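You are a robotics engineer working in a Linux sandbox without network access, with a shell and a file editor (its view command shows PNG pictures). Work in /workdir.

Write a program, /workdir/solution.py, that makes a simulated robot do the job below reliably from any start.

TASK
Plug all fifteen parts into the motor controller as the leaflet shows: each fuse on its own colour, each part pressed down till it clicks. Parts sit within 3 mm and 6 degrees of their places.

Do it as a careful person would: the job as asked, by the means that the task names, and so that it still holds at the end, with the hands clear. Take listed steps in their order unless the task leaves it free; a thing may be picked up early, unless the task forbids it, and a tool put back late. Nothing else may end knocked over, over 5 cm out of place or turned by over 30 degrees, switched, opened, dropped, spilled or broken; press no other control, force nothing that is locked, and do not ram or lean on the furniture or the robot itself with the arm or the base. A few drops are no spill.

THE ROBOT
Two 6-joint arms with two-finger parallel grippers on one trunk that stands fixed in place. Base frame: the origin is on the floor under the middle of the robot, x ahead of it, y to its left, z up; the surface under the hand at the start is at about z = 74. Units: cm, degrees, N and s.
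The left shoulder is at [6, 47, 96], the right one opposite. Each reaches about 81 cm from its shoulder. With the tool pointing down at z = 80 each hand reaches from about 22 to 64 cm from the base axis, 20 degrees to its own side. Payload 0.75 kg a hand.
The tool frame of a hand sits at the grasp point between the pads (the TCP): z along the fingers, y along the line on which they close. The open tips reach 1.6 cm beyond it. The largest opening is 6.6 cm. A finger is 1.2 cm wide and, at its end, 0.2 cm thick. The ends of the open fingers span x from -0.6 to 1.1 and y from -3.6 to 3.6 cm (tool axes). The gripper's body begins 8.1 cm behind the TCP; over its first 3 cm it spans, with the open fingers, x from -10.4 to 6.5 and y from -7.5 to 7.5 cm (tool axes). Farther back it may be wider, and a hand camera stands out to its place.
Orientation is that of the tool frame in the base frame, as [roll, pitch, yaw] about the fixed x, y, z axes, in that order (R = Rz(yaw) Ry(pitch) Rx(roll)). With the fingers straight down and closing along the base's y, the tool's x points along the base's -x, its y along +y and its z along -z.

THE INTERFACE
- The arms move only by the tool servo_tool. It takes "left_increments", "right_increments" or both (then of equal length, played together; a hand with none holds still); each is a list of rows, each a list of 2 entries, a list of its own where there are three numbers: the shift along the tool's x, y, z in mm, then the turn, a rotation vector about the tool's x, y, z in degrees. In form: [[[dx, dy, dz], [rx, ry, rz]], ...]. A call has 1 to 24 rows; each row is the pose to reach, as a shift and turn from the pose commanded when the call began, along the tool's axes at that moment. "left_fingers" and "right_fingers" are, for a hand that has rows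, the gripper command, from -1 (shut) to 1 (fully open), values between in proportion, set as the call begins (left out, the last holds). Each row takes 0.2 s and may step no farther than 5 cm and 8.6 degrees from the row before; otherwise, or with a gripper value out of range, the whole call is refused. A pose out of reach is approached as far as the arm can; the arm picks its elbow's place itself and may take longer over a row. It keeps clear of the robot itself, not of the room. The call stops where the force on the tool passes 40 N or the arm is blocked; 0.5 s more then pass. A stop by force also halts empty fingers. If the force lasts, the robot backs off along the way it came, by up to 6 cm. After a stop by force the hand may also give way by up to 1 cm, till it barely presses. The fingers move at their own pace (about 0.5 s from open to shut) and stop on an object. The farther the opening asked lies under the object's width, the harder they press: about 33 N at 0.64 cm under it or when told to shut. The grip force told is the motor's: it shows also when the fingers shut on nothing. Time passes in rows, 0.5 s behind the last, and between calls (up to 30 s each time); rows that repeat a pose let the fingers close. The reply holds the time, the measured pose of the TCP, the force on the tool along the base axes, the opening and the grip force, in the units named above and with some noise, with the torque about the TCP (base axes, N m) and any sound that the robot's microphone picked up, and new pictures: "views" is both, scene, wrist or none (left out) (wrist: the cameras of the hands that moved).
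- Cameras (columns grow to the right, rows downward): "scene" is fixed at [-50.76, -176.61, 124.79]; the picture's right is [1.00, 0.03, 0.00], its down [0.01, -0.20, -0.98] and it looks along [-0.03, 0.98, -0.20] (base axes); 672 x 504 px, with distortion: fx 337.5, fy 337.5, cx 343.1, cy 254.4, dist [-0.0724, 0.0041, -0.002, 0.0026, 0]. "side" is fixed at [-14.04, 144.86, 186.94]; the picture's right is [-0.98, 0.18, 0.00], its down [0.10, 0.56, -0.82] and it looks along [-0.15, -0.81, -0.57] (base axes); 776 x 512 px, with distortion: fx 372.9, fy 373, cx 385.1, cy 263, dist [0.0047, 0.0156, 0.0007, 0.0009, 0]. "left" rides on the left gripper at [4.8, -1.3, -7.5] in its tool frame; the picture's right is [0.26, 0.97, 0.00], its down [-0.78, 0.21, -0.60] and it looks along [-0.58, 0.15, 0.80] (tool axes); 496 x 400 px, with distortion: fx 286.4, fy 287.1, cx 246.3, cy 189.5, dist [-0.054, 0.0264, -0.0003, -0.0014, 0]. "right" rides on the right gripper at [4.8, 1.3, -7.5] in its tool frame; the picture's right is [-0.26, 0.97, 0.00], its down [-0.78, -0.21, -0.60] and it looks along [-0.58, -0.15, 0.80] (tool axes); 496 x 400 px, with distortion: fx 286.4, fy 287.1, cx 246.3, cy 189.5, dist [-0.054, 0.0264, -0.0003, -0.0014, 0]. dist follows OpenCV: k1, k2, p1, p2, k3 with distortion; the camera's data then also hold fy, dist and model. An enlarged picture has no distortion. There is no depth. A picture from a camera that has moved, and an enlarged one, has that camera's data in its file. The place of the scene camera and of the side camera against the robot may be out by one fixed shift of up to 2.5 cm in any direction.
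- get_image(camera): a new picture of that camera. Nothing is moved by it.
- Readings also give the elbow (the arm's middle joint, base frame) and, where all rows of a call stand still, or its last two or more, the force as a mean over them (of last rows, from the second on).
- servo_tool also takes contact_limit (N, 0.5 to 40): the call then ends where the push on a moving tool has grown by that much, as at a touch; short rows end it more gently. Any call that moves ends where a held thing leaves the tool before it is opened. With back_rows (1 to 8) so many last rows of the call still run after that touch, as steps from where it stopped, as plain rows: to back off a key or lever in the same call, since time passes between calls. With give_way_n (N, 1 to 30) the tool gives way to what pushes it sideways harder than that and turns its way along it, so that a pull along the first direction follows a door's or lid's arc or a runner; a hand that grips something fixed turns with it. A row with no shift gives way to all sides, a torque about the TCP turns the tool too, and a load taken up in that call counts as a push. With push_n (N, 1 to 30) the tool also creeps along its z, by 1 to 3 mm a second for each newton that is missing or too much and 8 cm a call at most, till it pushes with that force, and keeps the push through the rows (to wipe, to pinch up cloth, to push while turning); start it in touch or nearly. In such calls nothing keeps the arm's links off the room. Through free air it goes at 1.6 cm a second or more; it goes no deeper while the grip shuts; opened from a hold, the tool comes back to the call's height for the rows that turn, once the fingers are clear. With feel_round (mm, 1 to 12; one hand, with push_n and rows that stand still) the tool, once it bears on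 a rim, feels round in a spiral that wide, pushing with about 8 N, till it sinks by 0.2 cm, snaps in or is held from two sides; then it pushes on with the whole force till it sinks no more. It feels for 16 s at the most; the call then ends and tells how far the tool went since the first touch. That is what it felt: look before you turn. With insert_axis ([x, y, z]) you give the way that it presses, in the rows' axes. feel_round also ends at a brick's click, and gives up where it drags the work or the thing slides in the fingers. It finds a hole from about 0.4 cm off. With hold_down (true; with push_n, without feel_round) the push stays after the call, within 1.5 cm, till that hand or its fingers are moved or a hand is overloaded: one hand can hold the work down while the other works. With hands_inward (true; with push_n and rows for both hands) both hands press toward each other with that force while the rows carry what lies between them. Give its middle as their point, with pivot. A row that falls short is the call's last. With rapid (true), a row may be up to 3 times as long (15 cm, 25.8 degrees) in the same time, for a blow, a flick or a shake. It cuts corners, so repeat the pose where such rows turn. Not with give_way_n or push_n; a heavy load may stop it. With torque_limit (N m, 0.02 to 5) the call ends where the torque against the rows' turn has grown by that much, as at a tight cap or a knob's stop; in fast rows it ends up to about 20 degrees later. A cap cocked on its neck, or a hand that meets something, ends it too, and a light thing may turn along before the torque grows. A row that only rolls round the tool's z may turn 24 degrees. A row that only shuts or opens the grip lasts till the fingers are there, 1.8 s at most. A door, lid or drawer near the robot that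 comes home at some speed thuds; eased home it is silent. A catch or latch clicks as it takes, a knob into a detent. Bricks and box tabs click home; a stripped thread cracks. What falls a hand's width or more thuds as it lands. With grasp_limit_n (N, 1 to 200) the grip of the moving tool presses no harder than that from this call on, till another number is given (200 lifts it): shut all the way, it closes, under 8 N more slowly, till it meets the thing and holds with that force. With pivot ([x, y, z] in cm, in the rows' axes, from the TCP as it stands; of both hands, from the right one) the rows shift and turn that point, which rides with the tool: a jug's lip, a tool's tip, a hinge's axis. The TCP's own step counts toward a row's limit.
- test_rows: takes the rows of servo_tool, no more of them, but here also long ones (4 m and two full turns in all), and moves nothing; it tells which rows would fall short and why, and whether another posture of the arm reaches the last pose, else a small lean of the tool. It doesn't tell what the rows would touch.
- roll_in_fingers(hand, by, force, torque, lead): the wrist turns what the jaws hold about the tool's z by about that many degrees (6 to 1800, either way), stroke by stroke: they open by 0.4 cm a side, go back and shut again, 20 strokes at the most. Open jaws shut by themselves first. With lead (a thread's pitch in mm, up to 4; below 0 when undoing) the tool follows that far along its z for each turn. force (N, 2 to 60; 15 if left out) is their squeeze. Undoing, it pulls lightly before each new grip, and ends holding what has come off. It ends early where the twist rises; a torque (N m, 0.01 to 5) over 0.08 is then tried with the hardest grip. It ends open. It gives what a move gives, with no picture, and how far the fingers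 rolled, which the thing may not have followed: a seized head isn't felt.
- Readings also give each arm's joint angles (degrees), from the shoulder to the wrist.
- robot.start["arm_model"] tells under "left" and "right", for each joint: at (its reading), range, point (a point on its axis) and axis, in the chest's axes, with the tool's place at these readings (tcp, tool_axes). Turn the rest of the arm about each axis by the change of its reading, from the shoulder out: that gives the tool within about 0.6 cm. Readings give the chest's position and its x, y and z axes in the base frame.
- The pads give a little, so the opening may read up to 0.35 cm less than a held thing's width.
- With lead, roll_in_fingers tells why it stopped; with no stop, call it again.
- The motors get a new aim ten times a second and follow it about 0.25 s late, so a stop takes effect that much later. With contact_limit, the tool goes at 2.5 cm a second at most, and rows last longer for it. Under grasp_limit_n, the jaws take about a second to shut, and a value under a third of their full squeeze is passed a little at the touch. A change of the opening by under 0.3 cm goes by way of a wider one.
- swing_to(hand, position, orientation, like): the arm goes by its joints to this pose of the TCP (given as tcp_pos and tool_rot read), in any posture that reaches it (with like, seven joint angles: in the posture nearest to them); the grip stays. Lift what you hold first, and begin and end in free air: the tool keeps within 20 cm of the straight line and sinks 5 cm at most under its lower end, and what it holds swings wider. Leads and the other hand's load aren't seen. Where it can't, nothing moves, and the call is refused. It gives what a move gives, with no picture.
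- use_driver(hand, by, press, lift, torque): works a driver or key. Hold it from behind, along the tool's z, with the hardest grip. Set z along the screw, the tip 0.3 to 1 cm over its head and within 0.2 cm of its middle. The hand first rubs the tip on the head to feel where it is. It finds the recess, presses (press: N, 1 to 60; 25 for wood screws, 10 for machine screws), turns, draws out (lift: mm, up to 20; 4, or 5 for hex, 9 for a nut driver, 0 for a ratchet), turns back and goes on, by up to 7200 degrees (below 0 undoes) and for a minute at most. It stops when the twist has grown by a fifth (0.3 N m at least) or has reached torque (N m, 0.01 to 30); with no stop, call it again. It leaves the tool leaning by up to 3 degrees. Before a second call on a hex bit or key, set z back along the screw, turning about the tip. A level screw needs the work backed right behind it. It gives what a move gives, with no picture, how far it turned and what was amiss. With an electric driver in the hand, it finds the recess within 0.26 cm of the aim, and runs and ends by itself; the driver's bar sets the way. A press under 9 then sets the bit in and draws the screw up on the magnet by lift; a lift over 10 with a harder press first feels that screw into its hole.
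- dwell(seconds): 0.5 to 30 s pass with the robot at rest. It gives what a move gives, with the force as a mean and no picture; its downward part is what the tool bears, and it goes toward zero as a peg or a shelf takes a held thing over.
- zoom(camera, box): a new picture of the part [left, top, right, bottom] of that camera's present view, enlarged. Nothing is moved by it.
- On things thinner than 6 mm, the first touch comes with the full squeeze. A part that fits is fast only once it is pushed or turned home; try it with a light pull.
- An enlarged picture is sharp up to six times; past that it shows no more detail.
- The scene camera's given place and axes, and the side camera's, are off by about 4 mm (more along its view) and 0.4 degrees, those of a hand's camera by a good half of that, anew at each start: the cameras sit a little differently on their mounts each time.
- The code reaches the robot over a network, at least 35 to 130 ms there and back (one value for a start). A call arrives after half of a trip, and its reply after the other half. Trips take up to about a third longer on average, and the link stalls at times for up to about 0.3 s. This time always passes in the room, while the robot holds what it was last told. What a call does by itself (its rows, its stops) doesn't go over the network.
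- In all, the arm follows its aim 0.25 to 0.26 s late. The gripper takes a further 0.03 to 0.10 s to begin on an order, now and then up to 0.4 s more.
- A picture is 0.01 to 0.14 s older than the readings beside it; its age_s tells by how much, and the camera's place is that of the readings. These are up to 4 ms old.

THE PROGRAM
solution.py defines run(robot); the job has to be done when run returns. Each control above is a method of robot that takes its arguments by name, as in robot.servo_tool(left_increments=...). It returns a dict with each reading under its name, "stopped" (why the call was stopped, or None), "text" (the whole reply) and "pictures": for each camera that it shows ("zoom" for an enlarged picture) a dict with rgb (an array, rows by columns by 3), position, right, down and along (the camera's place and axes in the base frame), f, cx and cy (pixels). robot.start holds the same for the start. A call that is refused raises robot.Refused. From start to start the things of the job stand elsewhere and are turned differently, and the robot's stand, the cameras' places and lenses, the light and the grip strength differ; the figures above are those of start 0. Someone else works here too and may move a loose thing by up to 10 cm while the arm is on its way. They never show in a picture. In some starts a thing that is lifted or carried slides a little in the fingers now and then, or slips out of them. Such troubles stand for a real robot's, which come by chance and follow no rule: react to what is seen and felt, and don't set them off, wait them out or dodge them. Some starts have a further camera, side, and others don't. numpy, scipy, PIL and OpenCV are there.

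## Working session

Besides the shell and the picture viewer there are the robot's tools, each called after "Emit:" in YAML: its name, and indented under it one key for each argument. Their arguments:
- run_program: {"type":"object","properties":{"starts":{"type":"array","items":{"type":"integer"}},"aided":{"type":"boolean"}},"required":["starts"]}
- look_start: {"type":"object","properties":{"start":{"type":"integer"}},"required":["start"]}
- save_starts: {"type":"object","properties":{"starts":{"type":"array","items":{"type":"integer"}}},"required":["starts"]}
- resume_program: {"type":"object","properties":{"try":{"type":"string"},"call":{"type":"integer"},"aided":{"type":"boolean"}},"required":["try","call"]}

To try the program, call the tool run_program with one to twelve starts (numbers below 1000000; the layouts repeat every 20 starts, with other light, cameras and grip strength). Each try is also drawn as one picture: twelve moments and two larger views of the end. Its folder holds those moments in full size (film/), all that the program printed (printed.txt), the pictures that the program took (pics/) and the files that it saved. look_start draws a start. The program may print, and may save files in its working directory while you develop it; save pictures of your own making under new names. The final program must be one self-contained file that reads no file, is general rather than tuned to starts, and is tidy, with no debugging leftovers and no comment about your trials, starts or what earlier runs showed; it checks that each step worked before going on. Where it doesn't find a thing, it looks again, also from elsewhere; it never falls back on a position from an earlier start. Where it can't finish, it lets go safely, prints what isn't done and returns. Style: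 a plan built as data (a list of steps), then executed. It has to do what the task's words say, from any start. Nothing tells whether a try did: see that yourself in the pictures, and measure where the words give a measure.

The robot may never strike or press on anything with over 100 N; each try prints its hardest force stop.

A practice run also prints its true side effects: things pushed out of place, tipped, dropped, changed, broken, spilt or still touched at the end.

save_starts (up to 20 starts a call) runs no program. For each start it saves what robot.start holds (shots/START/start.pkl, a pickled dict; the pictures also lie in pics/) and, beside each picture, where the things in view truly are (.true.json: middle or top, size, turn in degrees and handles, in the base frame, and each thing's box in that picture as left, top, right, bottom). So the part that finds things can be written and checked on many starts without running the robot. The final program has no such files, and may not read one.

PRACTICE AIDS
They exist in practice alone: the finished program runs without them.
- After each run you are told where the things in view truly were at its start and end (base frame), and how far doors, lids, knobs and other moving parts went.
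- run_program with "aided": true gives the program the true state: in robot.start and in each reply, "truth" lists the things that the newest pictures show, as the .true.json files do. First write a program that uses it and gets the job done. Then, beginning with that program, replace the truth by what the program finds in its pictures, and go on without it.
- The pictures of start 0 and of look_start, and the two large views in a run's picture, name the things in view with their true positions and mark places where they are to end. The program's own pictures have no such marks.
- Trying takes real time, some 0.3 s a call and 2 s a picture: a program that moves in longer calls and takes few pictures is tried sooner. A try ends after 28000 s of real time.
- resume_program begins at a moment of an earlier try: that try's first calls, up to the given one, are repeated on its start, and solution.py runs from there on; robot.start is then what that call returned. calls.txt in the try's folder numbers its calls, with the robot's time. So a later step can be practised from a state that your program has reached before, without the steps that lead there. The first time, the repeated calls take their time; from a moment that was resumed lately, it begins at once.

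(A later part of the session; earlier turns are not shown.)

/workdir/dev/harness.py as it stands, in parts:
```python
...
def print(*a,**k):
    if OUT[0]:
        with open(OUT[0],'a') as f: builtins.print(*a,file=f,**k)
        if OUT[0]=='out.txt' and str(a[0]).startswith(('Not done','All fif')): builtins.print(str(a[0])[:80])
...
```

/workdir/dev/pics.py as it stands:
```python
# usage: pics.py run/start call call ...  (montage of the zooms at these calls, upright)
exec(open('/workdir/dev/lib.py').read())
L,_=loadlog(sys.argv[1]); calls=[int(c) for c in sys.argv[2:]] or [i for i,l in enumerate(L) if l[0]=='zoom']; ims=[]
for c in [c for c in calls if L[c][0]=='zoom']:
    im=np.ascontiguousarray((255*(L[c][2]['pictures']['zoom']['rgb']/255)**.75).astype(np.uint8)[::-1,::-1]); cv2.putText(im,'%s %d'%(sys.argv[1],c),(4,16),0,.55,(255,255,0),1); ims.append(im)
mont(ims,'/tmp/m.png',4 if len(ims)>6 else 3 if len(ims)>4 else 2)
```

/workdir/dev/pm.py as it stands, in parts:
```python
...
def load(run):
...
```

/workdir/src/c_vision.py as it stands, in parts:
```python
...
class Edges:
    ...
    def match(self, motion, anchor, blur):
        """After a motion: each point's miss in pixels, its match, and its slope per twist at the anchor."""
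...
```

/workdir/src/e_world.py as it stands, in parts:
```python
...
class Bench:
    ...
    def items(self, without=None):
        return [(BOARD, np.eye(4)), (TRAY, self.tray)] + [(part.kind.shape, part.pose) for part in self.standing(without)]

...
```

```bash
cd /workdir && python3 - <<'E'
import pickle
L,_=pickle.load(open('runs/038_start43/log.pkl','rb'))
for i in (519,520,562,563,564,591,594,646,647):
    n,k,r=L[i]; print(i,n,{a:b for a,b in k.items() if 'incre' not in a},len(k.get('right_increments',[])),r['t'],r['right_opening'],r['right_grip_force']); 
print(L[563][2]['text'][:1200])
E
python3 dev/pics.py 038/43 570 571 592 593 595 596 744 745
```

```text
519 servo_tool {'grasp_limit_n': 4, 'right_fingers': -1.0} 3 615.4 0.45 3.7
520 servo_tool {'grasp_limit_n': 200, 'right_fingers': -1.0} 3 616.6 0.42 27.2
562 servo_tool {'grasp_limit_n': 4, 'right_fingers': -1.0} 3 657.5 0.49 3.2
563 servo_tool {'grasp_limit_n': 200, 'right_fingers': -1.0} 3 658.7 0.49 3.4
564 servo_tool {'grasp_limit_n': 200, 'right_fingers': -1.0} 3 659.9 0.49 3.4
591 servo_tool {} 7 683.0 0.49 3.0
594 servo_tool {} 9 687.3 0.32 26.9
646 servo_tool {'grasp_limit_n': 4, 'right_fingers': -1.0} 4 751.6 0.42 18.3
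647 servo_tool {'grasp_limit_n': 200, 'right_fingers': -1.0} 3 752.7 0.42 18.4
t: 658.7
left_tcp_pos: [43.14, 25.76, 86.66]
left_tool_rot: [-176.8, 21.8, 139.8]
left_wrist_force: [7.4, -3.0, -3.3]
left_mean force: [7.89, -3.66, -3.65]
left_wrist_torque: [0.0, 0.19, 0.0]
left_opening: 6.58
left_grip_force: 0.1
left_joint angles: [25.8, 12.7, 0.0, 116.0, 16.0, 31.9, -27.2]
left_elbow: [17.22, 41.6, 124.01]
right_tcp_pos: [55.52, -27.85, 78.41]
right_tool_rot: [-179.8, 24.5, -179.1]
right_wrist_force: [-0.2, -0.5, -0.4]
right_mean force: [-0.07, -0.58, 0.0]
right_wrist_torque: [0.22, -0.15, -0.04]
right_opening: 0.49
right_grip_force: 3.4
right_joint angles: [24.9, 37.1, 0.0, 94.0, -21.5, 28.1, 41.2]
right_elbow: [26.71, -37.41, 116.31]
right joints allow a turn about the tool's z of: [130.0, -210.0]
chest position: [-0.01, -0.01, 96.0]
chest axes: [[1.0, 0.0, 0.0], [0.0, 1.0, 0.0], [0.0, 0.0, 1.0]]
```

View /tmp/m.png

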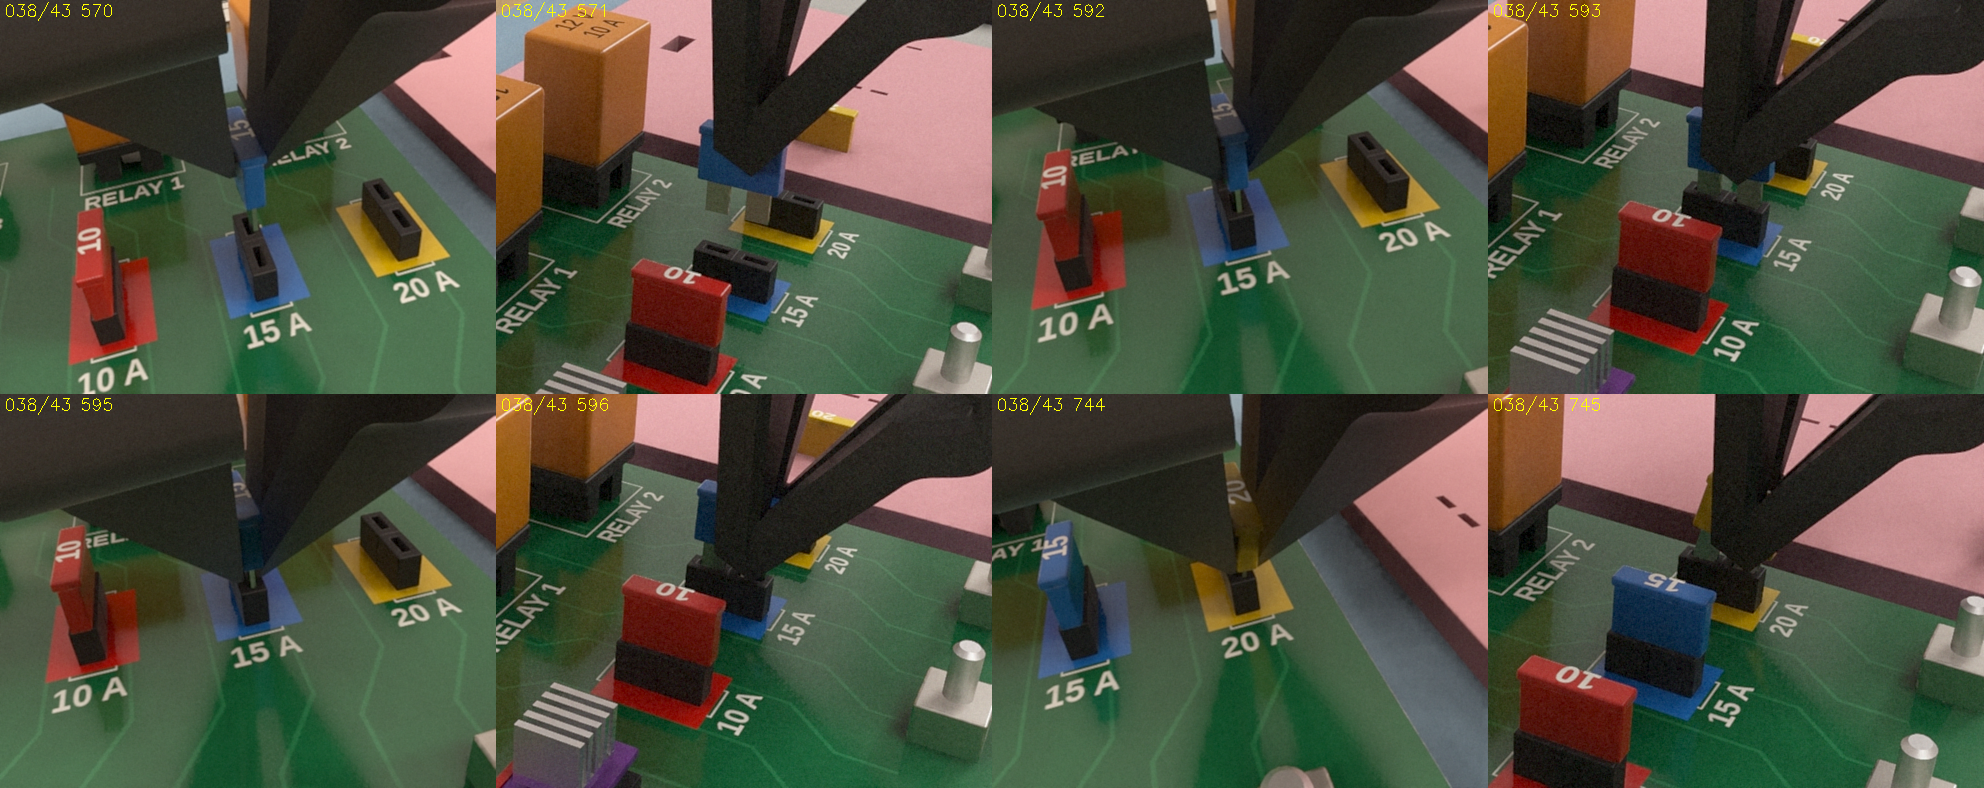

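```bash
cd /workdir && cat > /tmp/g2.py <<'E'
import glob,pickle
for f in sorted(glob.glob('/workdir/runs/0[123]*_*/log.pkl')):
    if int(f[14:17])>31 or int(f[14:17])<18: continue
    try: L,_=pickle.load(open(f,'rb'))
    except Exception as e: continue
    out=[]; prev={'left':6,'right':6}; lim={'left':200,'right':200}; full={}
    for i,(n,k,r) in enumerate(L):
        if n!='servo_tool': continue
        for s in prev:
            if s+'_increments' in k:
                lim[s]=k.get('grasp_limit_n',lim[s]); o=r[s+'_opening']; g=r[s+'_grip_force']
                if k.get(s+'_fingers')==-1 and 0.25<o<0.6: out.append('%s%d %d:%.2f/%.1f'%(s[0],i,lim[s],o,g))
                if k.get(s+'_fingers')==-1 and o>1: full[s]=max(full.get(s,0),g)
    if out: print(f[14:-8],full,' '.join(out))
E
python3 /tmp/g2.py | cut -c1-260
```

```text
020_start1 {} r36 200:0.42/20.2
021_start9 {'left': 24.8, 'right': 25.1} r36 200:0.42/24.9 r79 200:0.42/25.4 r119 200:0.41/25.2
026_start18 {'left': 26.2, 'right': 26.7} r261 200:0.41/26.5 r291 200:0.41/25.9 r324 200:0.41/25.8
026_start19 {'left': 33.4, 'right': 33.1} r231 200:0.39/32.7 r267 200:0.43/33.0 r327 200:0.39/32.6
026_start20 {'left': 33.4, 'right': 33.2} r258 200:0.41/33.0 r300 200:0.40/33.0 r363 200:0.40/32.8
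```

```bash
cd /workdir && awk '/^776 ==/{p=1} p' runs/038_start43/out.txt | grep -v -E " reg |move . \[-1[12].* -?2[56]\.|press . -2 \{'opening" | awk '!/ sight /{print; n=0} / sight /{if(n++<2) print}' | cut -c1-190 | head -150
```

```text
776 == 20 A t 903 r 180 -40 [-8.  1.] -> seat [0. 0. 0.] c5
778   move r [-10.13   0.6    2.98] miss [0.08 0.16 0.02 0.06 0.27 0.1 ] F [-4.3, -8.9, 6.0] op 2.55 0.0
779   sight yellow fuse 0.55 7.2 34 at [  -7.94    1.76   -0.45  109.74   31.92 -107.1 ] by [0.14 0.28 0.01 0.09 0.05 6.55]
While trying to plug a yellow fuse into 20 A: the yellow fuse is not where it was
784   move r [-9.94  0.61  6.91] miss [ 0.1  -0.09  0.18 -0.06  0.08  0.19] F [7.6, 10.8, -9.6] op 3.15 0.1
787   move l [-16.81  12.34  20.49] miss [-0.19  0.06 -0.24  0.08  0.11 -0.39] F [-9.2, 9.1, -3.7] op 6.58 0.1
788 board [-0.08 -0.11 -0.08 -0.12  0.68 -0.56]
789   move l [-21.22   6.51  17.96] miss [-0.2   0.23 -0.2   0.39  0.16 -0.27] F [-9.4, 12.6, -3.6] op 6.58 0.1
791   move l [-14.33  13.56  12.39] miss [ 0.    0.06  0.17  0.09 -0.12 -0.04] F [12.8, -11.0, -1.7] op 6.58 0.0
792   sight yellow fuse 0.69 1.5 117 at [-10.57   0.18  -0.49 -23.66  84.78  20.97] by [ 0.11 -0.15 -0.11 -1.06 -3.42  6.19]
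792   sight yellow fuse 0.70 1.4 104 at [  -8.14    1.62   -0.35  111.71   29.2  -105.47] by [-0.06  0.22  0.13 -1.13 -3.45  9.31]
792  find yellow fuse {'anyhow': True} 0.64 [  -8.14    1.61   -0.35  111.37   28.18 -105.97]
793   move l [-21.1    6.44  17.73] miss [-0.08  0.13 -0.04  0.29  0.15 -0.3 ] F [-10.5, 13.2, -3.5] op 6.58 0.0
796   move l [-14.06  13.46  11.7 ] miss [ 0.28 -0.06 -0.11  0.01  0.04  0.38] F [13.0, -11.2, -2.9] op 6.58 0.0
798   sight yellow fuse 0.52 2.3 365 at [-10.56   0.2   -0.43 -22.28  86.61  22.31] by [ 0.04  0.03  0.14  0.28 -1.32  6.03]
798   sight yellow fuse 0.41 1.7 247 at [  -8.25    1.68   -0.59  102.54   41.31 -100.43] by [-0.02  0.03  0.14  0.61 -0.94 -0.89]
798  find yellow fuse {'anyhow': True} 0.36 [  -8.04    1.35   -0.5   114.14   24.27 -110.67]
798 == 20 A t 935 r 180 -45 [-8.  1.] -> seat [0. 0. 0.] c5
800   move r [-10.17   0.45   3.19] miss [-0.06  0.07  0.12  0.07  0.09  0.11] F [-5.6, -7.0, 5.8] op 2.17 0.1
801   sight yellow fuse 0.45 4.9 32 at [  -7.73    1.8    -0.5   110.56   29.7  -107.04] by [0.31 0.45 0.   0.04 0.02 6.02]
802   move r [-9.77  0.68  1.5 ] miss [-0.09  0.05  0.13  0.06  0.1   0.11] F [0.7, 2.0, 2.8] op 2.17 0.0
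803   sight yellow fuse 0.66 7.8 39 at [  -7.61    1.9    -0.51  110.37   29.89 -106.98] by [ 0.12  0.1  -0.   -0.02  0.07  0.21]
804   move r [-9.77  1.18  1.27] miss [-0.21  0.47  0.71  0.47 -0.18  0.54] F [-10.3, -12.5, 13.3] op 2.17 0.2
805   move r [-9.78  1.28  1.23] miss [-0.22  0.56  0.67  0.16 -0.78  1.03] F [-4.6, -3.4, 9.9] op 2.13 0.1
806   move r [-9.93  1.27  1.08] miss [-0.37  0.55  0.51  0.47 -0.27  0.61] F [-2.4, 1.1, 6.3] op 2.13 0.0
807   press r 1.5 {'opening': 0, 'grasp_limit_n': 4} went [ 0.18 -0.23 -0.23 -0.   -0.01 -0.29] F [3.0, 5.0, 0.2] op 0.42 26.9
808   press r 1.5 {'opening': 0, 'grasp_limit_n': 200} went [-0.06 -0.   -0.04 -0.17  0.16  0.14] F [-0.6, 1.8, -0.8] op 0.42 27.1
809   move r [-9.68  1.19  1.92] miss [ 0.14  0.17  0.61  0.18 -0.29  0.27] F [4.8, 8.5, -9.9] op 0.42 26.8 held [  -7.68    2.42    0.61  110.57   30.22 -106.52]
811   move r [ -1.1  -10.32   4.4 ] miss [-0.12  0.07 -0.16 -0.31  0.37  0.16] F [-8.7, -8.9, 5.3] op 0.42 26.6 held [  0.27 -10.34   2.09  -0.31   0.37   0.16]
812   move l [-4.31  3.53  9.04] miss [-0.22  0.3   0.    0.03  0.23  0.05] F [-15.0, 10.8, 0.2] op 6.58 0.0
815   sight yellow fuse 0.36 7.1 201 at [  0.07 -10.34   2.69   0.22   0.65   0.34] by [-0.24 -0.    0.67  0.1   0.3  -0.68]
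815   sight yellow fuse 0.37 7.2 196 at [  0.06 -10.33   2.69   0.32   1.27  -0.11] by [-0.26 -0.    0.68  0.19  0.93 -1.12]
While trying to plug a yellow fuse into 20 A: the yellow fuse sits wrongly in the fingers
817   move l [-4.31  3.41  8.95] miss [-0.01  0.02 -0.01  0.11 -0.16 -0.32] F [-2.9, 1.4, -3.1] op 6.58 0.0
819   move r [-1.04 -9.94  5.28] miss [-0.02  0.35  0.44  0.08 -0.23 -0.1 ] F [5.3, 5.7, -6.1] op 0.42 26.6 held [ 0.33 -9.92  2.98  0.4   0.06  0.8 ]
820   move r [-0.88 -9.69  6.26] miss [ 0.17  0.26  0.67  0.46 -0.72  0.05] F [1.7, 0.6, -8.1] op 0.42 26.7 held [ 0.53 -9.64  3.97  0.85 -0.66  0.85]
821   move r [-0.85 -9.7   7.32] miss [ 0.03 -0.01  0.03  0.04  0.03 -0.12] F [-0.1, 0.0, -9.0] op 0.42 27.2 held [ 0.56 -9.65  5.04  0.89 -0.63  0.73]
824   move l [-16.55  11.95  20.84] miss [ 0.07 -0.33  0.1  -0.07 -0.1  -0.11] F [11.2, -12.4, 0.8] op 6.58 0.0
825 board [ 0.17 -0.12 -0.12  0.02  0.65 -0.72]
825 == 20 A t 980 r 0 0 held -> seat [0. 0. 0.] c3
828   move r [ -1.05 -10.47   4.32] miss [-0.07 -0.08 -0.24 -0.3   0.34 -0.24] F [-9.0, -9.0, 4.7] op 0.42 27.2 held [  0.32 -10.49   2.01  -0.3    0.34  -0.24]
829   move l [-4.29  3.19  8.93] miss [-0.2  -0.04 -0.11  0.12 -0.02 -0.13] F [-16.0, 12.5, 0.6] op 6.58 0.1
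832   sight yellow fuse 0.20 8.4 198 at [  0.24 -10.42   2.47  -0.19   0.86  -0.87] by [-0.13  0.04  0.45  0.02  0.32 -0.7 ]
832   sight yellow fuse 0.26 7.7 209 at [  0.02 -10.53   2.57  -2.91   6.02  -0.83] by [-0.35 -0.07  0.56 -2.7   5.48 -0.65]
While trying to plug a yellow fuse into 20 A: the yellow fuse sits wrongly in the fingers
834   move l [-4.02  3.06  9.02] miss [ 0.12 -0.04  0.21 -0.03 -0.28 -0.  ] F [-13.7, 10.8, -1.7] op 6.58 0.0
836   move r [ -0.79 -10.18   5.68] miss [ 0.19  0.21  0.85  0.54 -0.78 -0.07] F [10.0, 9.7, -8.3] op 0.42 27.1 held [  0.6  -10.18   3.39   0.29  -0.32  -0.19]
837   move r [ -0.71 -10.12   7.37] miss [ 0.08  0.06  0.08 -0.09 -0.15 -0.04] F [1.6, 0.5, -7.9] op 0.42 27.1 held [  0.69 -10.13   5.08   0.2   -0.47  -0.24]
840   move l [-16.53  12.01  20.81] miss [ 0.09 -0.27  0.07 -0.11 -0.16 -0.03] F [11.7, -11.1, 0.8] op 6.58 0.0
841 board [ 0.22 -0.08 -0.15  0.09  0.52 -0.54]
843   move r [-11.42  -0.23   1.45] miss [-0.1  -0.05  0.11  0.04 -0.24  0.26] F [1.3, 2.7, 4.1] op 0.42 27.3 held [  -9.95    0.61   -0.63   88.2    23.06 -125.78]
844   press r -2 {} went [-0.07 -0.11 -0.2  -0.39  0.22  0.06] F [0.9, 1.2, -5.1] op 0.42 27.6 held [ -10.03    0.48   -0.84   87.74   22.72 -125.87]
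845   press r -2 {'grasp_limit_n': 1} went [-0.01  0.02  0.02  0.07  0.05 -0.05] F [1.5, 0.9, -4.2] op 0.49 2.8 held [ -10.04    0.5    -0.82   87.75   22.78 -125.96]
847   move r [-11.38  -0.29   4.  ] miss [ 0.07  0.11  0.17  0.27 -0.14 -0.07] F [3.5, 4.6, -7.1] op 2.1 0.1
847 LAID DOWN
848   move r [-23.04  -5.34  17.73] miss [-0.23  0.04 -0.08  0.16  0.02  0.25] F [0.2, -0.6, -6.7] op 6.58 0.1
850   move r [-16.15 -12.44  11.85] miss [ 0.14  0.1  -0.02 -0.08 -0.01  0.05] F [11.7, 10.4, -2.4] op 6.58 0.1
851   sight yellow fuse 0.64 2.5 111 at [-13.22  -1.47  -0.53 -22.72  85.55  27.65] by [ 0.08 -0.25  0.07  3.41 -1.16  9.79]
851   sight yellow fuse 0.58 2.6 115 at [-13.21  -1.45  -0.55 -22.59  85.15  28.62] by [ -0.18   0.3   -0.06   4.34  -0.48 -12.13]
851  find yellow fuse {'anyhow': True} 0.43 [-13.22  -1.46  -0.54 -22.12  84.63  27.71]
852   move r [-23.74  -5.9   17.26] miss [-0.11  0.1  -0.09  0.1   0.12  0.26] F [-7.7, -12.4, -2.0] op 6.58 0.0
855   move r [-16.93 -13.01  11.42] miss [ 0.16  0.12  0.   -0.22 -0.04 -0.2 ] F [10.2, 9.8, -2.3] op 6.58 0.1
857   sight yellow fuse 0.51 2.7 415 at [-13.21  -1.46  -0.44 -24.86  87.02  25.93] by [ 0.11 -0.21  0.05  0.73 -0.21  9.94]
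857   sight yellow fuse 0.41 3.1 320 at [ -10.86    0.1    -0.37  107.92   34.97 -104.55] by [-0.07  0.28  0.04  0.21 -1.72 14.06]
857  find yellow fuse {'anyhow': True} 0.32 [-13.21  -1.46  -0.44 -25.01  87.13  25.99]
857 == 20 A t 1027 r 0 90 [-13.  -1.] -> mat [ 67.  70. -67.] c33
858   move r [-11.83  -0.42   2.7 ] miss [-0.13  0.09 -0.22 -0.3   0.28 -0.04] F [-0.6, -0.5, 3.7] op 2.42 0.0
859   sight yellow fuse 0.43 4.8 71 at [-13.33  -1.37  -0.44 -21.43  87.75  22.24] by [-0.12  0.09 -0.   -0.08 -0.09 -4.7 ]
While trying to plug a yellow fuse into 20 A: the yellow fuse is not where it was
864   move r [-11.85  -0.37   6.27] miss [-0.   -0.03 -0.35 -0.22  0.16 -0.01] F [4.7, 6.3, -6.1] op 3.11 0.1
867   move l [-16.56  12.17  20.87] miss [ 0.06 -0.11  0.13  0.42 -0.15 -0.06] F [-9.3, 10.0, -4.0] op 6.58 0.1
868 board [ 0.13 -0.06 -0.12  0.12  0.64 -0.71]
870   move r [-23.88  -6.33  17.92] miss [-0.24 -0.35  0.11 -0.08  0.07  0.31] F [-6.3, -11.6, -2.8] op 6.61 0.1
872   move r [-17.06 -13.11  11.9 ] miss [ 0.02  0.01  0.04 -0.1   0.16 -0.24] F [10.6, 9.7, -1.6] op 6.61 0.1
873   sight yellow fuse 0.62 2.3 102 at [-13.26  -1.46  -0.5  -21.63  84.8   27.1 ] by [ 0.11 -0.24 -0.01  3.94 -1.98  8.81]
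873   sight yellow fuse 0.71 2.4 107 at [-13.26  -1.46  -0.51 -21.39  84.41  27.66] by [-0.14 -0.26  0.46 -7.63 21.44  9.63]
873  find yellow fuse {'anyhow': True} 0.51 [-13.26  -1.46  -0.51 -21.39  84.41  27.66]
874   move r [-23.85  -6.1   17.25] miss [-0.18 -0.09 -0.14 -0.22  0.18  0.31] F [-7.1, -11.0, -1.9] op 6.61 0.1
877   move r [-17.09 -13.24  11.45] miss [ 0.03 -0.1  -0.01 -0.26 -0.01 -0.38] F [10.5, 9.9, -2.7] op 6.61 0.1
879   sight yellow fuse 0.51 2.7 408 at [-13.22  -1.47  -0.45 -25.07  87.28  25.93] by [ 0.12 -0.29  0.15  0.55  0.04 10.05]
879   sight yellow fuse 0.48 2.8 412 at [-13.24  -1.52  -0.39 -25.91  87.74  25.94] by [ -0.2    0.27  -0.    -0.16   0.45 -11.94]
879  find yellow fuse {'anyhow': True} 0.32 [-13.22  -1.46  -0.48 -24.22  86.01  26.35]
879 == 20 A t 1059 r 180 -85 [-13.  -1.] -> mat [ 67.  68. -68.] c30
881   move r [-12.41  -1.04   2.84] miss [-0.09 -0.14 -0.14 -0.21  0.03  0.2 ] F [-5.2, -7.5, 2.8] op 2.13 0.1
882   sight yellow fuse 0.55 8.3 61 at [-13.25  -1.47  -0.48 -22.13  86.53  24.28] by [-0.02 -0.    0.    0.01  0.14 -2.68]
While trying to plug a yellow fuse into 20 A: the yellow fuse is not where it was
887   move r [-12.42  -0.96   6.43] miss [-0.02 -0.07 -0.28 -0.34  0.27  0.08] F [1.6, 1.9, -6.5] op 3.11 0.0
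891   move l [-16.75  12.05  20.63] miss [-0.13 -0.22 -0.11 -0.13  0.16 -0.39] F [-9.1, 10.4, -2.4] op 6.58 0.0
892 board [ 0.11 -0.07 -0.27  0.19  0.5  -0.53]
894   move r [-23.97  -6.06  17.98] miss [-0.33 -0.07  0.18 -0.07 -0.01  0.31] F [-6.9, -11.7, -2.1] op 6.61 0.1
896   move r [-16.9  -13.12  11.7 ] miss [ 0.19  0.01 -0.17 -0.19  0.13 -0.19] F [10.8, 10.1, -2.7] op 6.61 0.0
897   sight yellow fuse 0.62 2.6 107 at [-13.22  -1.47  -0.52 -22.4   85.66  28.13] by [ 0.15 -0.23 -0.02  3.89 -0.94  9.89]
897   sight yellow fuse 0.59 2.7 99 at [ -10.86    0.09   -0.29  112.56   36.84 -101.22] by [-0.07  0.25  0.21  2.85 -5.33 13.87]
897  find yellow fuse {'anyhow': True} 0.45 [-13.22  -1.49  -0.51 -23.15  85.54  27.45]
898   move r [-23.66  -5.89  17.32] miss [-0.02  0.12 -0.03 -0.18 -0.02  0.1 ] F [-7.3, -12.3, -2.1] op 6.61 0.0
901   move r [-16.81 -13.2   11.49] miss [ 0.29 -0.05  0.08 -0.19  0.1  -0.33] F [10.3, 10.5, -2.7] op 6.61 0.1
903   sight yellow fuse 0.47 2.7 412 at [-13.18  -1.42  -0.51 -24.41  86.7   26.06] by [ 0.1  -0.28  0.09  1.16 -0.48  9.76]
903   sight yellow fuse 0.42 2.9 297 at [ -10.73    0.09   -0.5   111.1    30.93 -110.77] by [0.02 0.17 0.01 1.31 0.1  7.41]
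903  find yellow fuse {'anyhow': True} 0.25 [-13.17  -1.4   -0.52 -24.32  86.78  26.16]
903 == 20 A t 1099 r 180 -85 [-13.  -1.] -> mat [ 67.  69. -67.] c31
905   move r [-12.35  -0.84   2.75] miss [-0.1   0.01 -0.18  0.18 -0.14  0.09] F [2.6, 3.0, 4.9] op 2.13 0.1
906   sight yellow fuse 0.55 7.6 56 at [-13.23  -1.43  -0.52 -21.56  87.32  23.55] by [-0.06 -0.03  0.    0.09  0.08 -3.45]
While trying to plug a yellow fuse into 20 A: the yellow fuse is not where it was
911   move r [-12.54  -0.87   6.34] miss [-0.18 -0.06 -0.39 -0.39  0.3  -0.06] F [1.4, 2.0, -7.5] op 3.11 0.1
915   move l [-16.82  12.1   20.8 ] miss [-0.2  -0.18  0.07 -0.22 -0.02 -0.18] F [-9.1, 9.8, -2.7] op 6.58 0.1
916 board [ 0.17 -0.08 -0.15  0.16  0.72 -0.61]
918   move r [-23.83  -5.97  17.87] miss [-0.23 -0.03  0.06 -0.25  0.14  0.36] F [-8.5, -12.6, -3.0] op 6.61 0.0
920   move r [-17.   -12.9   11.92] miss [ 0.04  0.17  0.06 -0.3  -0.01 -0.39] F [10.9, 11.3, -2.7] op 6.61 0.1
921   sight yellow fuse 0.64 2.5 116 at [-13.23  -1.46  -0.51 -22.81  85.73  28.01] by [ 0.06 -0.27  0.07  3.54 -0.91 10.06]
921   sight yellow fuse 0.67 2.6 107 at [-13.23  -1.42  -0.54 -21.38  85.05  27.63] by [-0.17 -0.25  0.42 -7.76 22.06  9.58]
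921  find yellow fuse {'anyhow': True} 0.45 [-13.23  -1.42  -0.54 -21.38  85.05  27.63]
922   move r [-23.76  -5.98  17.25] miss [-0.11 -0.01 -0.1   0.07  0.12  0.22] F [-7.4, -12.2, -2.9] op 6.61 0.0
925   move r [-17.09 -13.07  11.32] miss [ 0.    0.04 -0.08 -0.14  0.06 -0.2 ] F [10.4, 10.5, -3.2] op 6.61 0.1
927   sight yellow fuse 0.54 2.4 350 at [-13.09  -1.24  -0.74 -24.99  87.05  25.33] by [ 0.15 -0.28  0.11  0.29 -0.32  9.64]
927   sight yellow fuse 0.43 2.6 383 at [-13.09  -1.29  -0.69 -26.37  87.9   25.41] by [ -0.16   0.29  -0.05  -0.8    0.34 -12.  ]
927  find yellow fuse {'anyhow': True} 0.36 [-13.09  -1.24  -0.74 -24.97  86.89  25.02]
927 == 20 A t 1140 l 0 105 [-13.  -1.] -> mat [ 67.  70. -68.] c25
929   move l [-11.88  -0.42   2.3 ] miss [-0.07  0.02 -0.75  0.56  0.28 -0.  ] F [6.1, -11.1, 0.8] op 2.45 0.0
930   sight yellow fuse 0.54 4.7 65 at [-12.96  -1.26  -0.74 -24.77  86.94  24.94] by [ 0.12 -0.02 -0.    0.07  0.05 -0.18]
931   move l [-11.61  -0.61   1.05] miss [ 0.07 -0.14 -0.3  -0.2   0.11 -0.1 ] F [7.3, -10.1, 1.7] op 2.03 0.1
932   sight yellow fuse 0.45 5.7 115 at [-12.94  -1.25  -0.74 -24.29  87.07  24.57] by [ 0.02  0.01 -0.    0.06  0.05 -0.55]
933   move l [-11.7   -0.38   0.4 ] miss [-0.05  0.08 -0.14  0.46  0.26  0.2 ] F [17.6, -27.4, -5.4] op 2.03 0.1
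934   press l 1.5 {'opening': 0, 'grasp_limit_n': 4} went [-0.01 -0.14  0.51 -0.25  0.05  0.09] F [-17.6, 25.5, 3.7] op 0.42 20.1
935   press l 1.5 {'opening': 0, 'grasp_limit_n': 200} went [ 0.11 -0.31  0.69 -0.74 -0.17  0.1 ] F [-1.6, 2.6, 3.8] op 0.42 19.5
936   move l [-11.4   -1.07   2.76] miss [ 0.21 -0.24  0.66 -0.65 -0.38 -0.25] F [6.6, -9.8, -5.8] op 0.42 19.7 held [-12.54  -1.8    0.42 -24.67  86.91  23.79]
While trying to plug a yellow fuse into 20 A: the left hand cannot reach there
While trying to plug a yellow fuse into 20 A: the left hand cannot reach there
938   move l [-10.91  -1.89   6.2 ] miss [ 0.18 -0.29  0.98 -1.08 -0.73 -0.08] F [8.7, -11.3, -4.9] op 0.42 20.0 held [-11.98  -2.72   3.85 -26.65  86.04  21.47]
While trying to plug a yellow fuse into 20 A: the left hand cannot reach there
939   move l [-10.73  -2.13   7.28] miss [ 0.18 -0.24  0.58 -0.83 -0.56 -0.19] F [6.3, -9.3, -4.0] op 0.42 19.8 held [-11.79  -2.99   4.93 -27.23  85.73  20.55]
940   move l [-10.76  -2.04   7.5 ] miss [-0.03  0.09 -0.08  0.03 -0.01 -0.32] F [16.8, -25.7, -2.8] op 0.42 19.9 held [-11.82  -2.89   5.15 -26.97  85.77  20.32]
941   move l [-10.75  -2.1    8.63] miss [ 0.01 -0.07  0.34 -0.42 -0.17  0.21] F [-5.0, 6.5, -2.1] op 0.42 20.0 held [-11.8   -2.97   6.29 -27.47  85.67  20.13]
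947   move r [-16.36 -12.33  20.32] miss [-0.11  0.14 -0.07 -0.15 -0.01  0.36] F [-9.3, -9.8, -3.1] op 6.61 0.1
948 board [ 0.03 -0.01 -0.05  0.57  0.44 -0.1 ]
951   press l -2 {} went [ 0.03 -0.04 -0.03 -0.22 -0.17 -0.13] F [10.1, -14.2, -4.4] op 0.42 20.4 held [-12.26   0.63  -0.62  21.32  77.35 -25.33]
952   press l -2 {'grasp_limit_n': 1} went [ 0.05  0.02  0.01  0.08 -0.21  0.03] F [2.8, -3.2, -4.1] op 0.49 3.1 held [-12.2    0.65  -0.62  21.39  77.17 -25.2 ]
954   move l [-11.37   0.14   4.37] miss [ 0.01 -0.05 -0.09  0.02  0.03  0.04] F [-0.1, 0.0, -7.5] op 2.1 0.1
954 LAID DOWN
Not done: plug a yellow fuse into 20 A; plug a processor into PROCESSOR; plug a display into DISPLAY; plug a knob into SPEED; plug a knob into TORQUE; look over the board; attend to the part
```

```bash
cd /workdir && cat > /tmp/g3.py <<'E'
import glob,re,numpy as np
from collections import defaultdict
D=defaultdict(list)
for f in sorted(glob.glob('/workdir/runs/03[2378]_*/out.txt')):
    Ls=open(f).read().split('\n')
    for i,l in enumerate(Ls):
        m=re.match(r'(\d+) == (.*) t \d+ (\w) (\S+) (\S+)',l)
        if m: name=m[2]; yaw=m[4]
        if 'heard: snap' in l and ' press ' in Ls[i+2]:
            F=int(Ls[i+1].split()[3]); z=[float(x) for x in re.findall(r'-?\d+\.?\d*',Ls[i+2].split('went')[1])][2]
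            k='FUSE' if name.endswith(' A') else name.split()[0]
            D[k+(' corner' if k=='MOTOR' and int(yaw)%90 else '')].append((F,z))
for k,v in D.items(): print(k,len(v),'forces',np.unique([a for a,b in v],return_counts=True),'after',sorted(b for a,b in v)[:8])
E
python3 /tmp/g3.py
```

```text
Traceback (most recent call last):
  File "/tmp/g3.py", line 10, in <module>
    F=int(Ls[i+1].split()[3]); z=[float(x) for x in re.findall(r'-?\d+\.?\d*',Ls[i+2].split('went')[1])][2]
ValueError: invalid literal for int() with base 10: '[-5.31'
```

```bash
cd /workdir && sed -i "s/and ' press ' in Ls\[i+2\]/and ' press ' in Ls[i+2] and ' press ' in Ls[i+1]/" /tmp/g3.py && python3 /tmp/g3.py; python3 dev/pics.py 038/43 773 776 779 801 814 815 859 882 930 932 854 857; python3 - <<'E'
import pickle
L,_=pickle.load(open('/workdir/runs/038_start43/log.pkl','rb'))
for i in (776,801,815,857,882,930):
    print(i,[ (t['centre'],t['tilt'],t.get('turn')) for t in L[i][2]['truth'] if 'yellow' in t['name']])
E
```

```text
MOTOR corner 22 forces (array([17, 21, 25]), array([ 2, 19,  1])) after [-1.07, -0.1, -0.09, -0.05, -0.05, -0.05, -0.04, -0.04]
MOTOR 36 forces (array([17, 21]), array([ 6, 30])) after [-0.08, -0.07, -0.07, -0.07, -0.05, -0.05, -0.04, -0.04]
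RELAY 38 forces (array([21, 25]), array([14, 24])) after [-0.05, -0.05, -0.05, -0.04, -0.04, -0.03, -0.03, -0.03]
DRIVER 57 forces (array([17, 21]), array([24, 33])) after [-0.14, -0.14, -0.13, -0.12, -0.12, -0.11, -0.11, -0.11]
FUSE 54 forces (array([17, 21]), array([ 9, 45])) after [-0.18, -0.14, -0.1, -0.09, -0.08, -0.07, -0.06, -0.06]
PROCESSOR 17 forces (array([17, 21, 25, 28, 31]), array([ 1,  4, 10,  1,  1])) after [-0.12, -0.1, -0.1, -0.03, -0.02, -0.02, -0.02, -0.02]
DISPLAY 16 forces (array([17, 21, 25]), array([6, 9, 1])) after [-0.35, -0.12, -0.12, -0.1, -0.07, -0.05, -0.05, -0.05]
SPEED 17 forces (array([10, 17]), array([ 1, 16])) after [-0.03, -0.03, -0.03, -0.02, -0.02, -0.02, -0.02, -0.02]
TORQUE 16 forces (array([17]), array([16])) after [-0.04, -0.04, -0.02, -0.02, -0.02, -0.02, -0.02, -0.02]
776 [([45.0, 0.1, 75.9], 88, None)]
801 [([45.0, 0.1, 75.9], 88, None)]
815 [([54.6, -11.0, 80.9], 176, None)]
857 [([42.4, -1.4, 75.9], 88, None)]
882 [([42.4, -1.4, 75.9], 88, None)]
930 [([42.4, -1.4, 75.9], 88, None)]
```

View /tmp/m.png

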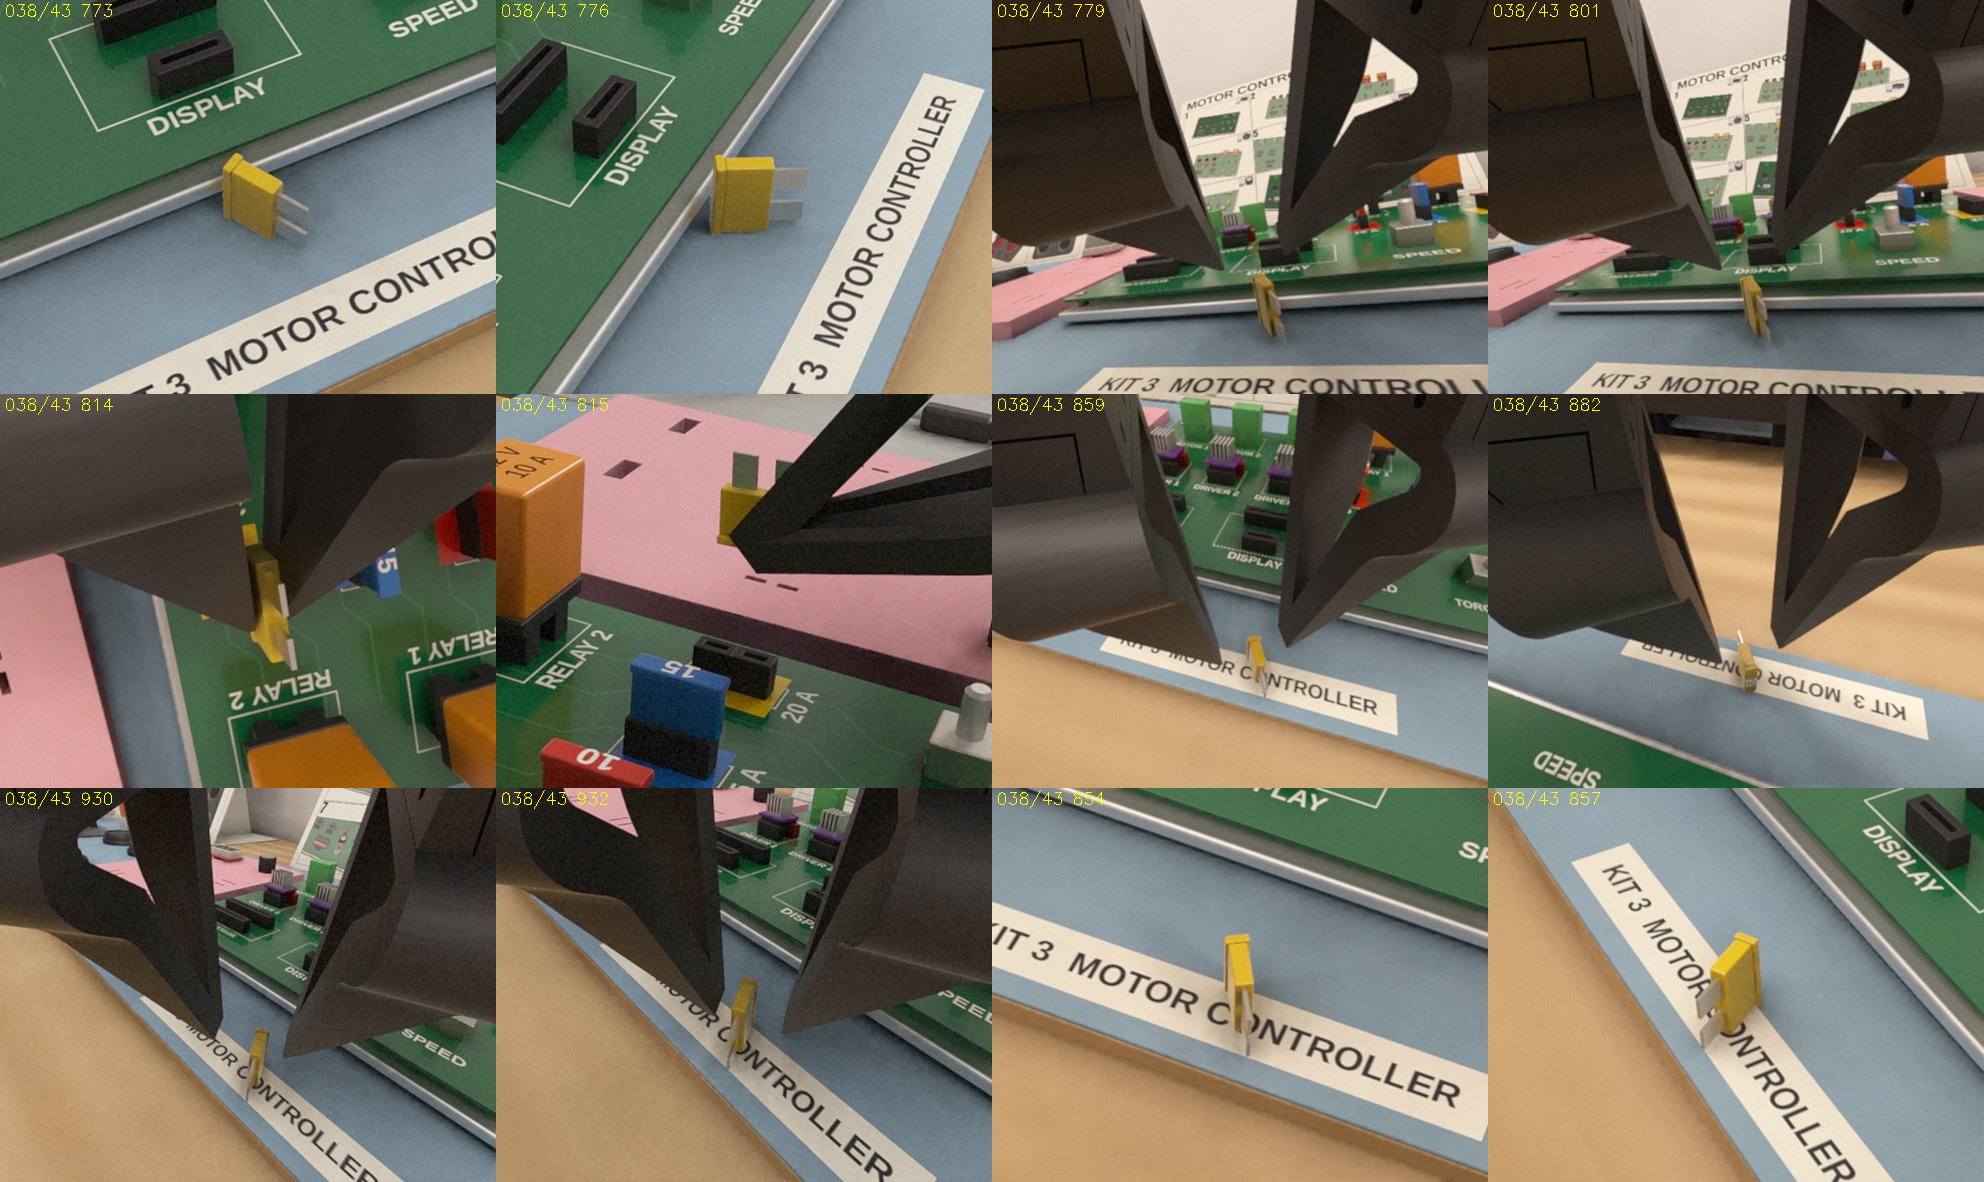

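```bash
cd /workdir && cat > dev/stats.py <<'E'
# per insertion: grasp, cost, hovers, entries, largest slip while pressing
import glob,re,sys,numpy as np
from collections import defaultdict
D=defaultdict(list)
num=lambda s:[float(x) for x in re.findall(r'-?\d+\.?\d*',s)]
for f in sorted(glob.glob('/workdir/runs/%s_*/out.txt'%sys.argv[1])):
    cur=None
    for l in open(f):
        m=re.match(r'(\d+) == (.*) t \d+ (\w) (\S+) (\S+) .* -> (\w+) .* c(\d+)',l)
        if m:
            cur=dict(run=f[15:17]+'/'+f.split('start')[1][:-8],g=m[3]+m[4]+'/'+m[5],c=int(m[7]),ent='',slip=0,turn=0,t='',on=False)
            if m[6]=='seat': D[m[2]].append(cur)
        if not cur: continue
        if ' entered ' in l: cur['ent']+='+' if 'True' in l else '-'; cur['on']='True' in l; cur['s']=np.zeros(6)
        if '> seen' in l and cur['on']:
            cur['s']+=num(l.split('slip')[1]); cur['slip']=max(cur['slip'],np.linalg.norm(cur['s'][:3])); cur['turn']=max(cur['turn'],np.linalg.norm(cur['s'][3:]))
        if ' home False' in l: cur['ent']+='!'
        if l.startswith('While'): cur['t']+='['+l.split(': ')[1].strip()[-22:]+']'
for k,v in D.items():
    if len(sys.argv)>2 and not re.match(sys.argv[2],k):
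        print(k,len(v),'slip %.1f/%.1f turn %.1f/%.1f'%(np.median([c['slip'] for c in v]),max(c['slip'] for c in v),np.median([c['turn'] for c in v]),max(c['turn'] for c in v)),' '.join('%s:%s%s'%(c['run'],c['ent'],c['t']) for c in v if c['ent']!='+' or c['t']))
    else: print(k,' | '.join('%s %s c%d %s %.1f %.0f%s'%(c['run'],c['g'],c['c'],c['ent'],c['slip'],c['turn'],c['t']) for c in v))
E
python3 dev/stats.py '03[278]' MOTOR
```

```text
MOTOR 1 32/21 l-30/35 c4 + 0.4 1 | 32/22 l0/40 c2 + 0.1 0 | 32/23 l0/40 c2 + 0.1 0 | 32/24 l0/40 c2 + 0.0 0 | 37/29 l0/40 c3 + 0.5 4 | 37/30 l0/40 c3 + 1.1 1 | 37/31 l0/40 c3 + 0.3 1 | 37/32 l0/40 c3 + 0.4 1 | 37/33 l0/40 c2 + 1.0 1 | 37/34 l0/40 c2 + 0.6 2 | 37/35 l0/40 c2 + 0.8 1 | 37/36 l0/40 c3 + 0.2 1 | 38/37 l-30/35 c4 + 0.9 2 | 38/38 l0/40 c4 + 0.4 3 | 38/39 l0/40 c2 + 0.2 1 | 38/40 l0/40 c3 + 1.5 1 | 38/41 l-30/35 c4 + 0.9 3[wrongly in the fingers] | 38/41 l150/35 c5  0.0 0[terminal plug is stuck] | 38/41 l150/35 c5  0.0 0[take the terminal plug] | 38/41 l-30/40 c6  0.0 0[d in row 3 (left hand)][d in row 3 (left hand)][d in row 3 (left hand)][d in row 3 (left hand)][d in row 3 (left hand)][d in row 4 (left hand)][d in row 3 (left hand)][d in row 3 (left hand)][d in row 3 (left hand)][d in row 3 (left hand)] | 38/42 l0/40 c2 + 0.2 1 | 38/43 l0/40 c2 + 1.1 4 | 38/44 l0/40 c2 + 0.2 0
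MOTOR 2 32/21 l180/-50 c13 + 0.1 0 | 32/22 l0/50 c8 + 1.7 2 | 32/23 l0/50 c8 + 0.2 1 | 32/24 l0/50 c8 + 0.1 0 | 37/29 l0/50 c11 + 0.1 0 | 37/30 l0/50 c11 + 0.2 0 | 37/31 l0/50 c9 + 0.6 2 | 37/32 l0/50 c9 + 0.5 1 | 37/33 l0/50 c9 + 0.8 3 | 37/34 l0/50 c8 + 0.6 1 | 37/35 l0/50 c9 + 0.3 1 | 37/36 l0/50 c10 + 0.2 2 | 38/37 l0/55 c13  0.0 0[ turned in the fingers] | 38/37 l0/55 c12 + 0.3 1 | 38/38 l0/50 c12 + 8.5 17 | 38/39 l0/50 c8 + 0.1 0 | 38/40 l0/50 c11 + 1.7 6[t at the terminal plug] | 38/42 l0/50 c8 + 1.4 6 | 38/43 l0/50 c8 + 0.2 1 | 38/44 l0/50 c8 + 0.2 1
MOTOR 3 32/21 r30/50 c14 + 2.6 3 | 32/22 r30/50 c14 + 0.2 1 | 32/23 r30/45 c10 + 0.2 0 | 32/24 r30/50 c14 + 0.1 0 | 37/29 r30/50 c14 + 1.3 4 | 37/30 r30/50 c14 + 1.1 3 | 37/31 r30/50 c14 + 0.7 3 | 37/32 r30/50 c14 + 1.4 3 | 37/33 r30/45 c9 + 0.6 2 | 37/34 r30/45 c9 -+ 0.4 1 | 37/35 r30/50 c14 + 0.4 1 | 37/36 r30/45 c10 + 0.5 1 | 38/37 r30/45 c10 + 0.6 2 | 38/38 r30/50 c14 + 1.1 4 | 38/39 r30/50 c14 + 0.2 0 | 38/40 r30/50 c14 + 0.7 2 | 38/42 r30/50 c14 + 0.8 3 | 38/43 r30/45 c10 + 1.7 5 | 38/44 r30/50 c14 + 0.9 3
RELAY 1 21 slip 0.2/0.7 turn 0.3/1.1 37/30:[ turned in the fingers] 38/43:[ay is not where it was]
RELAY 2 20 slip 0.1/0.6 turn 0.3/1.0 37/32:[ay is not where it was] 37/35:-+
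DRIVER 1 19 slip 0.4/1.2 turn 1.3/2.0 
DRIVER 2 19 slip 0.4/1.3 turn 0.9/2.0 
DRIVER 3 22 slip 0.3/0.6 turn 0.7/1.3 32/21:[ turned in the fingers] 37/31:[id not take the driver] 38/39:[id not take the driver] 38/44:-+
10 A 20 slip 0.3/8.5 turn 0.7/8.2 32/21:+!+!+!+!+![ does not go into 10 A] 32/21:+[ in row 7 (right hand)][y to move the red fuse][y to move the red fuse][y to move the red fuse][y to move the red fuse][y to move the red fuse][y to move the red fuse][y to move the red fuse][y to move the red fuse] 37/29:-+ 38/42:-+
15 A 19 slip 0.7/8.3 turn 1.5/9.8 37/29:-+ 38/40:-+ 38/43:-+![ turned in the fingers] 38/43:+!
20 A 21 slip 0.4/16.2 turn 1.0/37.5 37/33:+[sits right in 20 A yet] 38/43:+![and cannot reach there] 38/43:[se is not where it was] 38/43:[wrongly in the fingers] 38/43:[wrongly in the fingers]
PROCESSOR 17 slip 0.5/5.7 turn 1.0/5.5 32/23:+! 37/30:-+ 37/35:-+
DISPLAY 17 slip 0.3/4.6 turn 0.6/9.0 37/34:+!
SPEED 17 slip 0.3/1.1 turn 1.2/2.2 
TORQUE 17 slip 0.3/1.3 turn 0.5/7.0 37/31:+[e the kit where it was]
```

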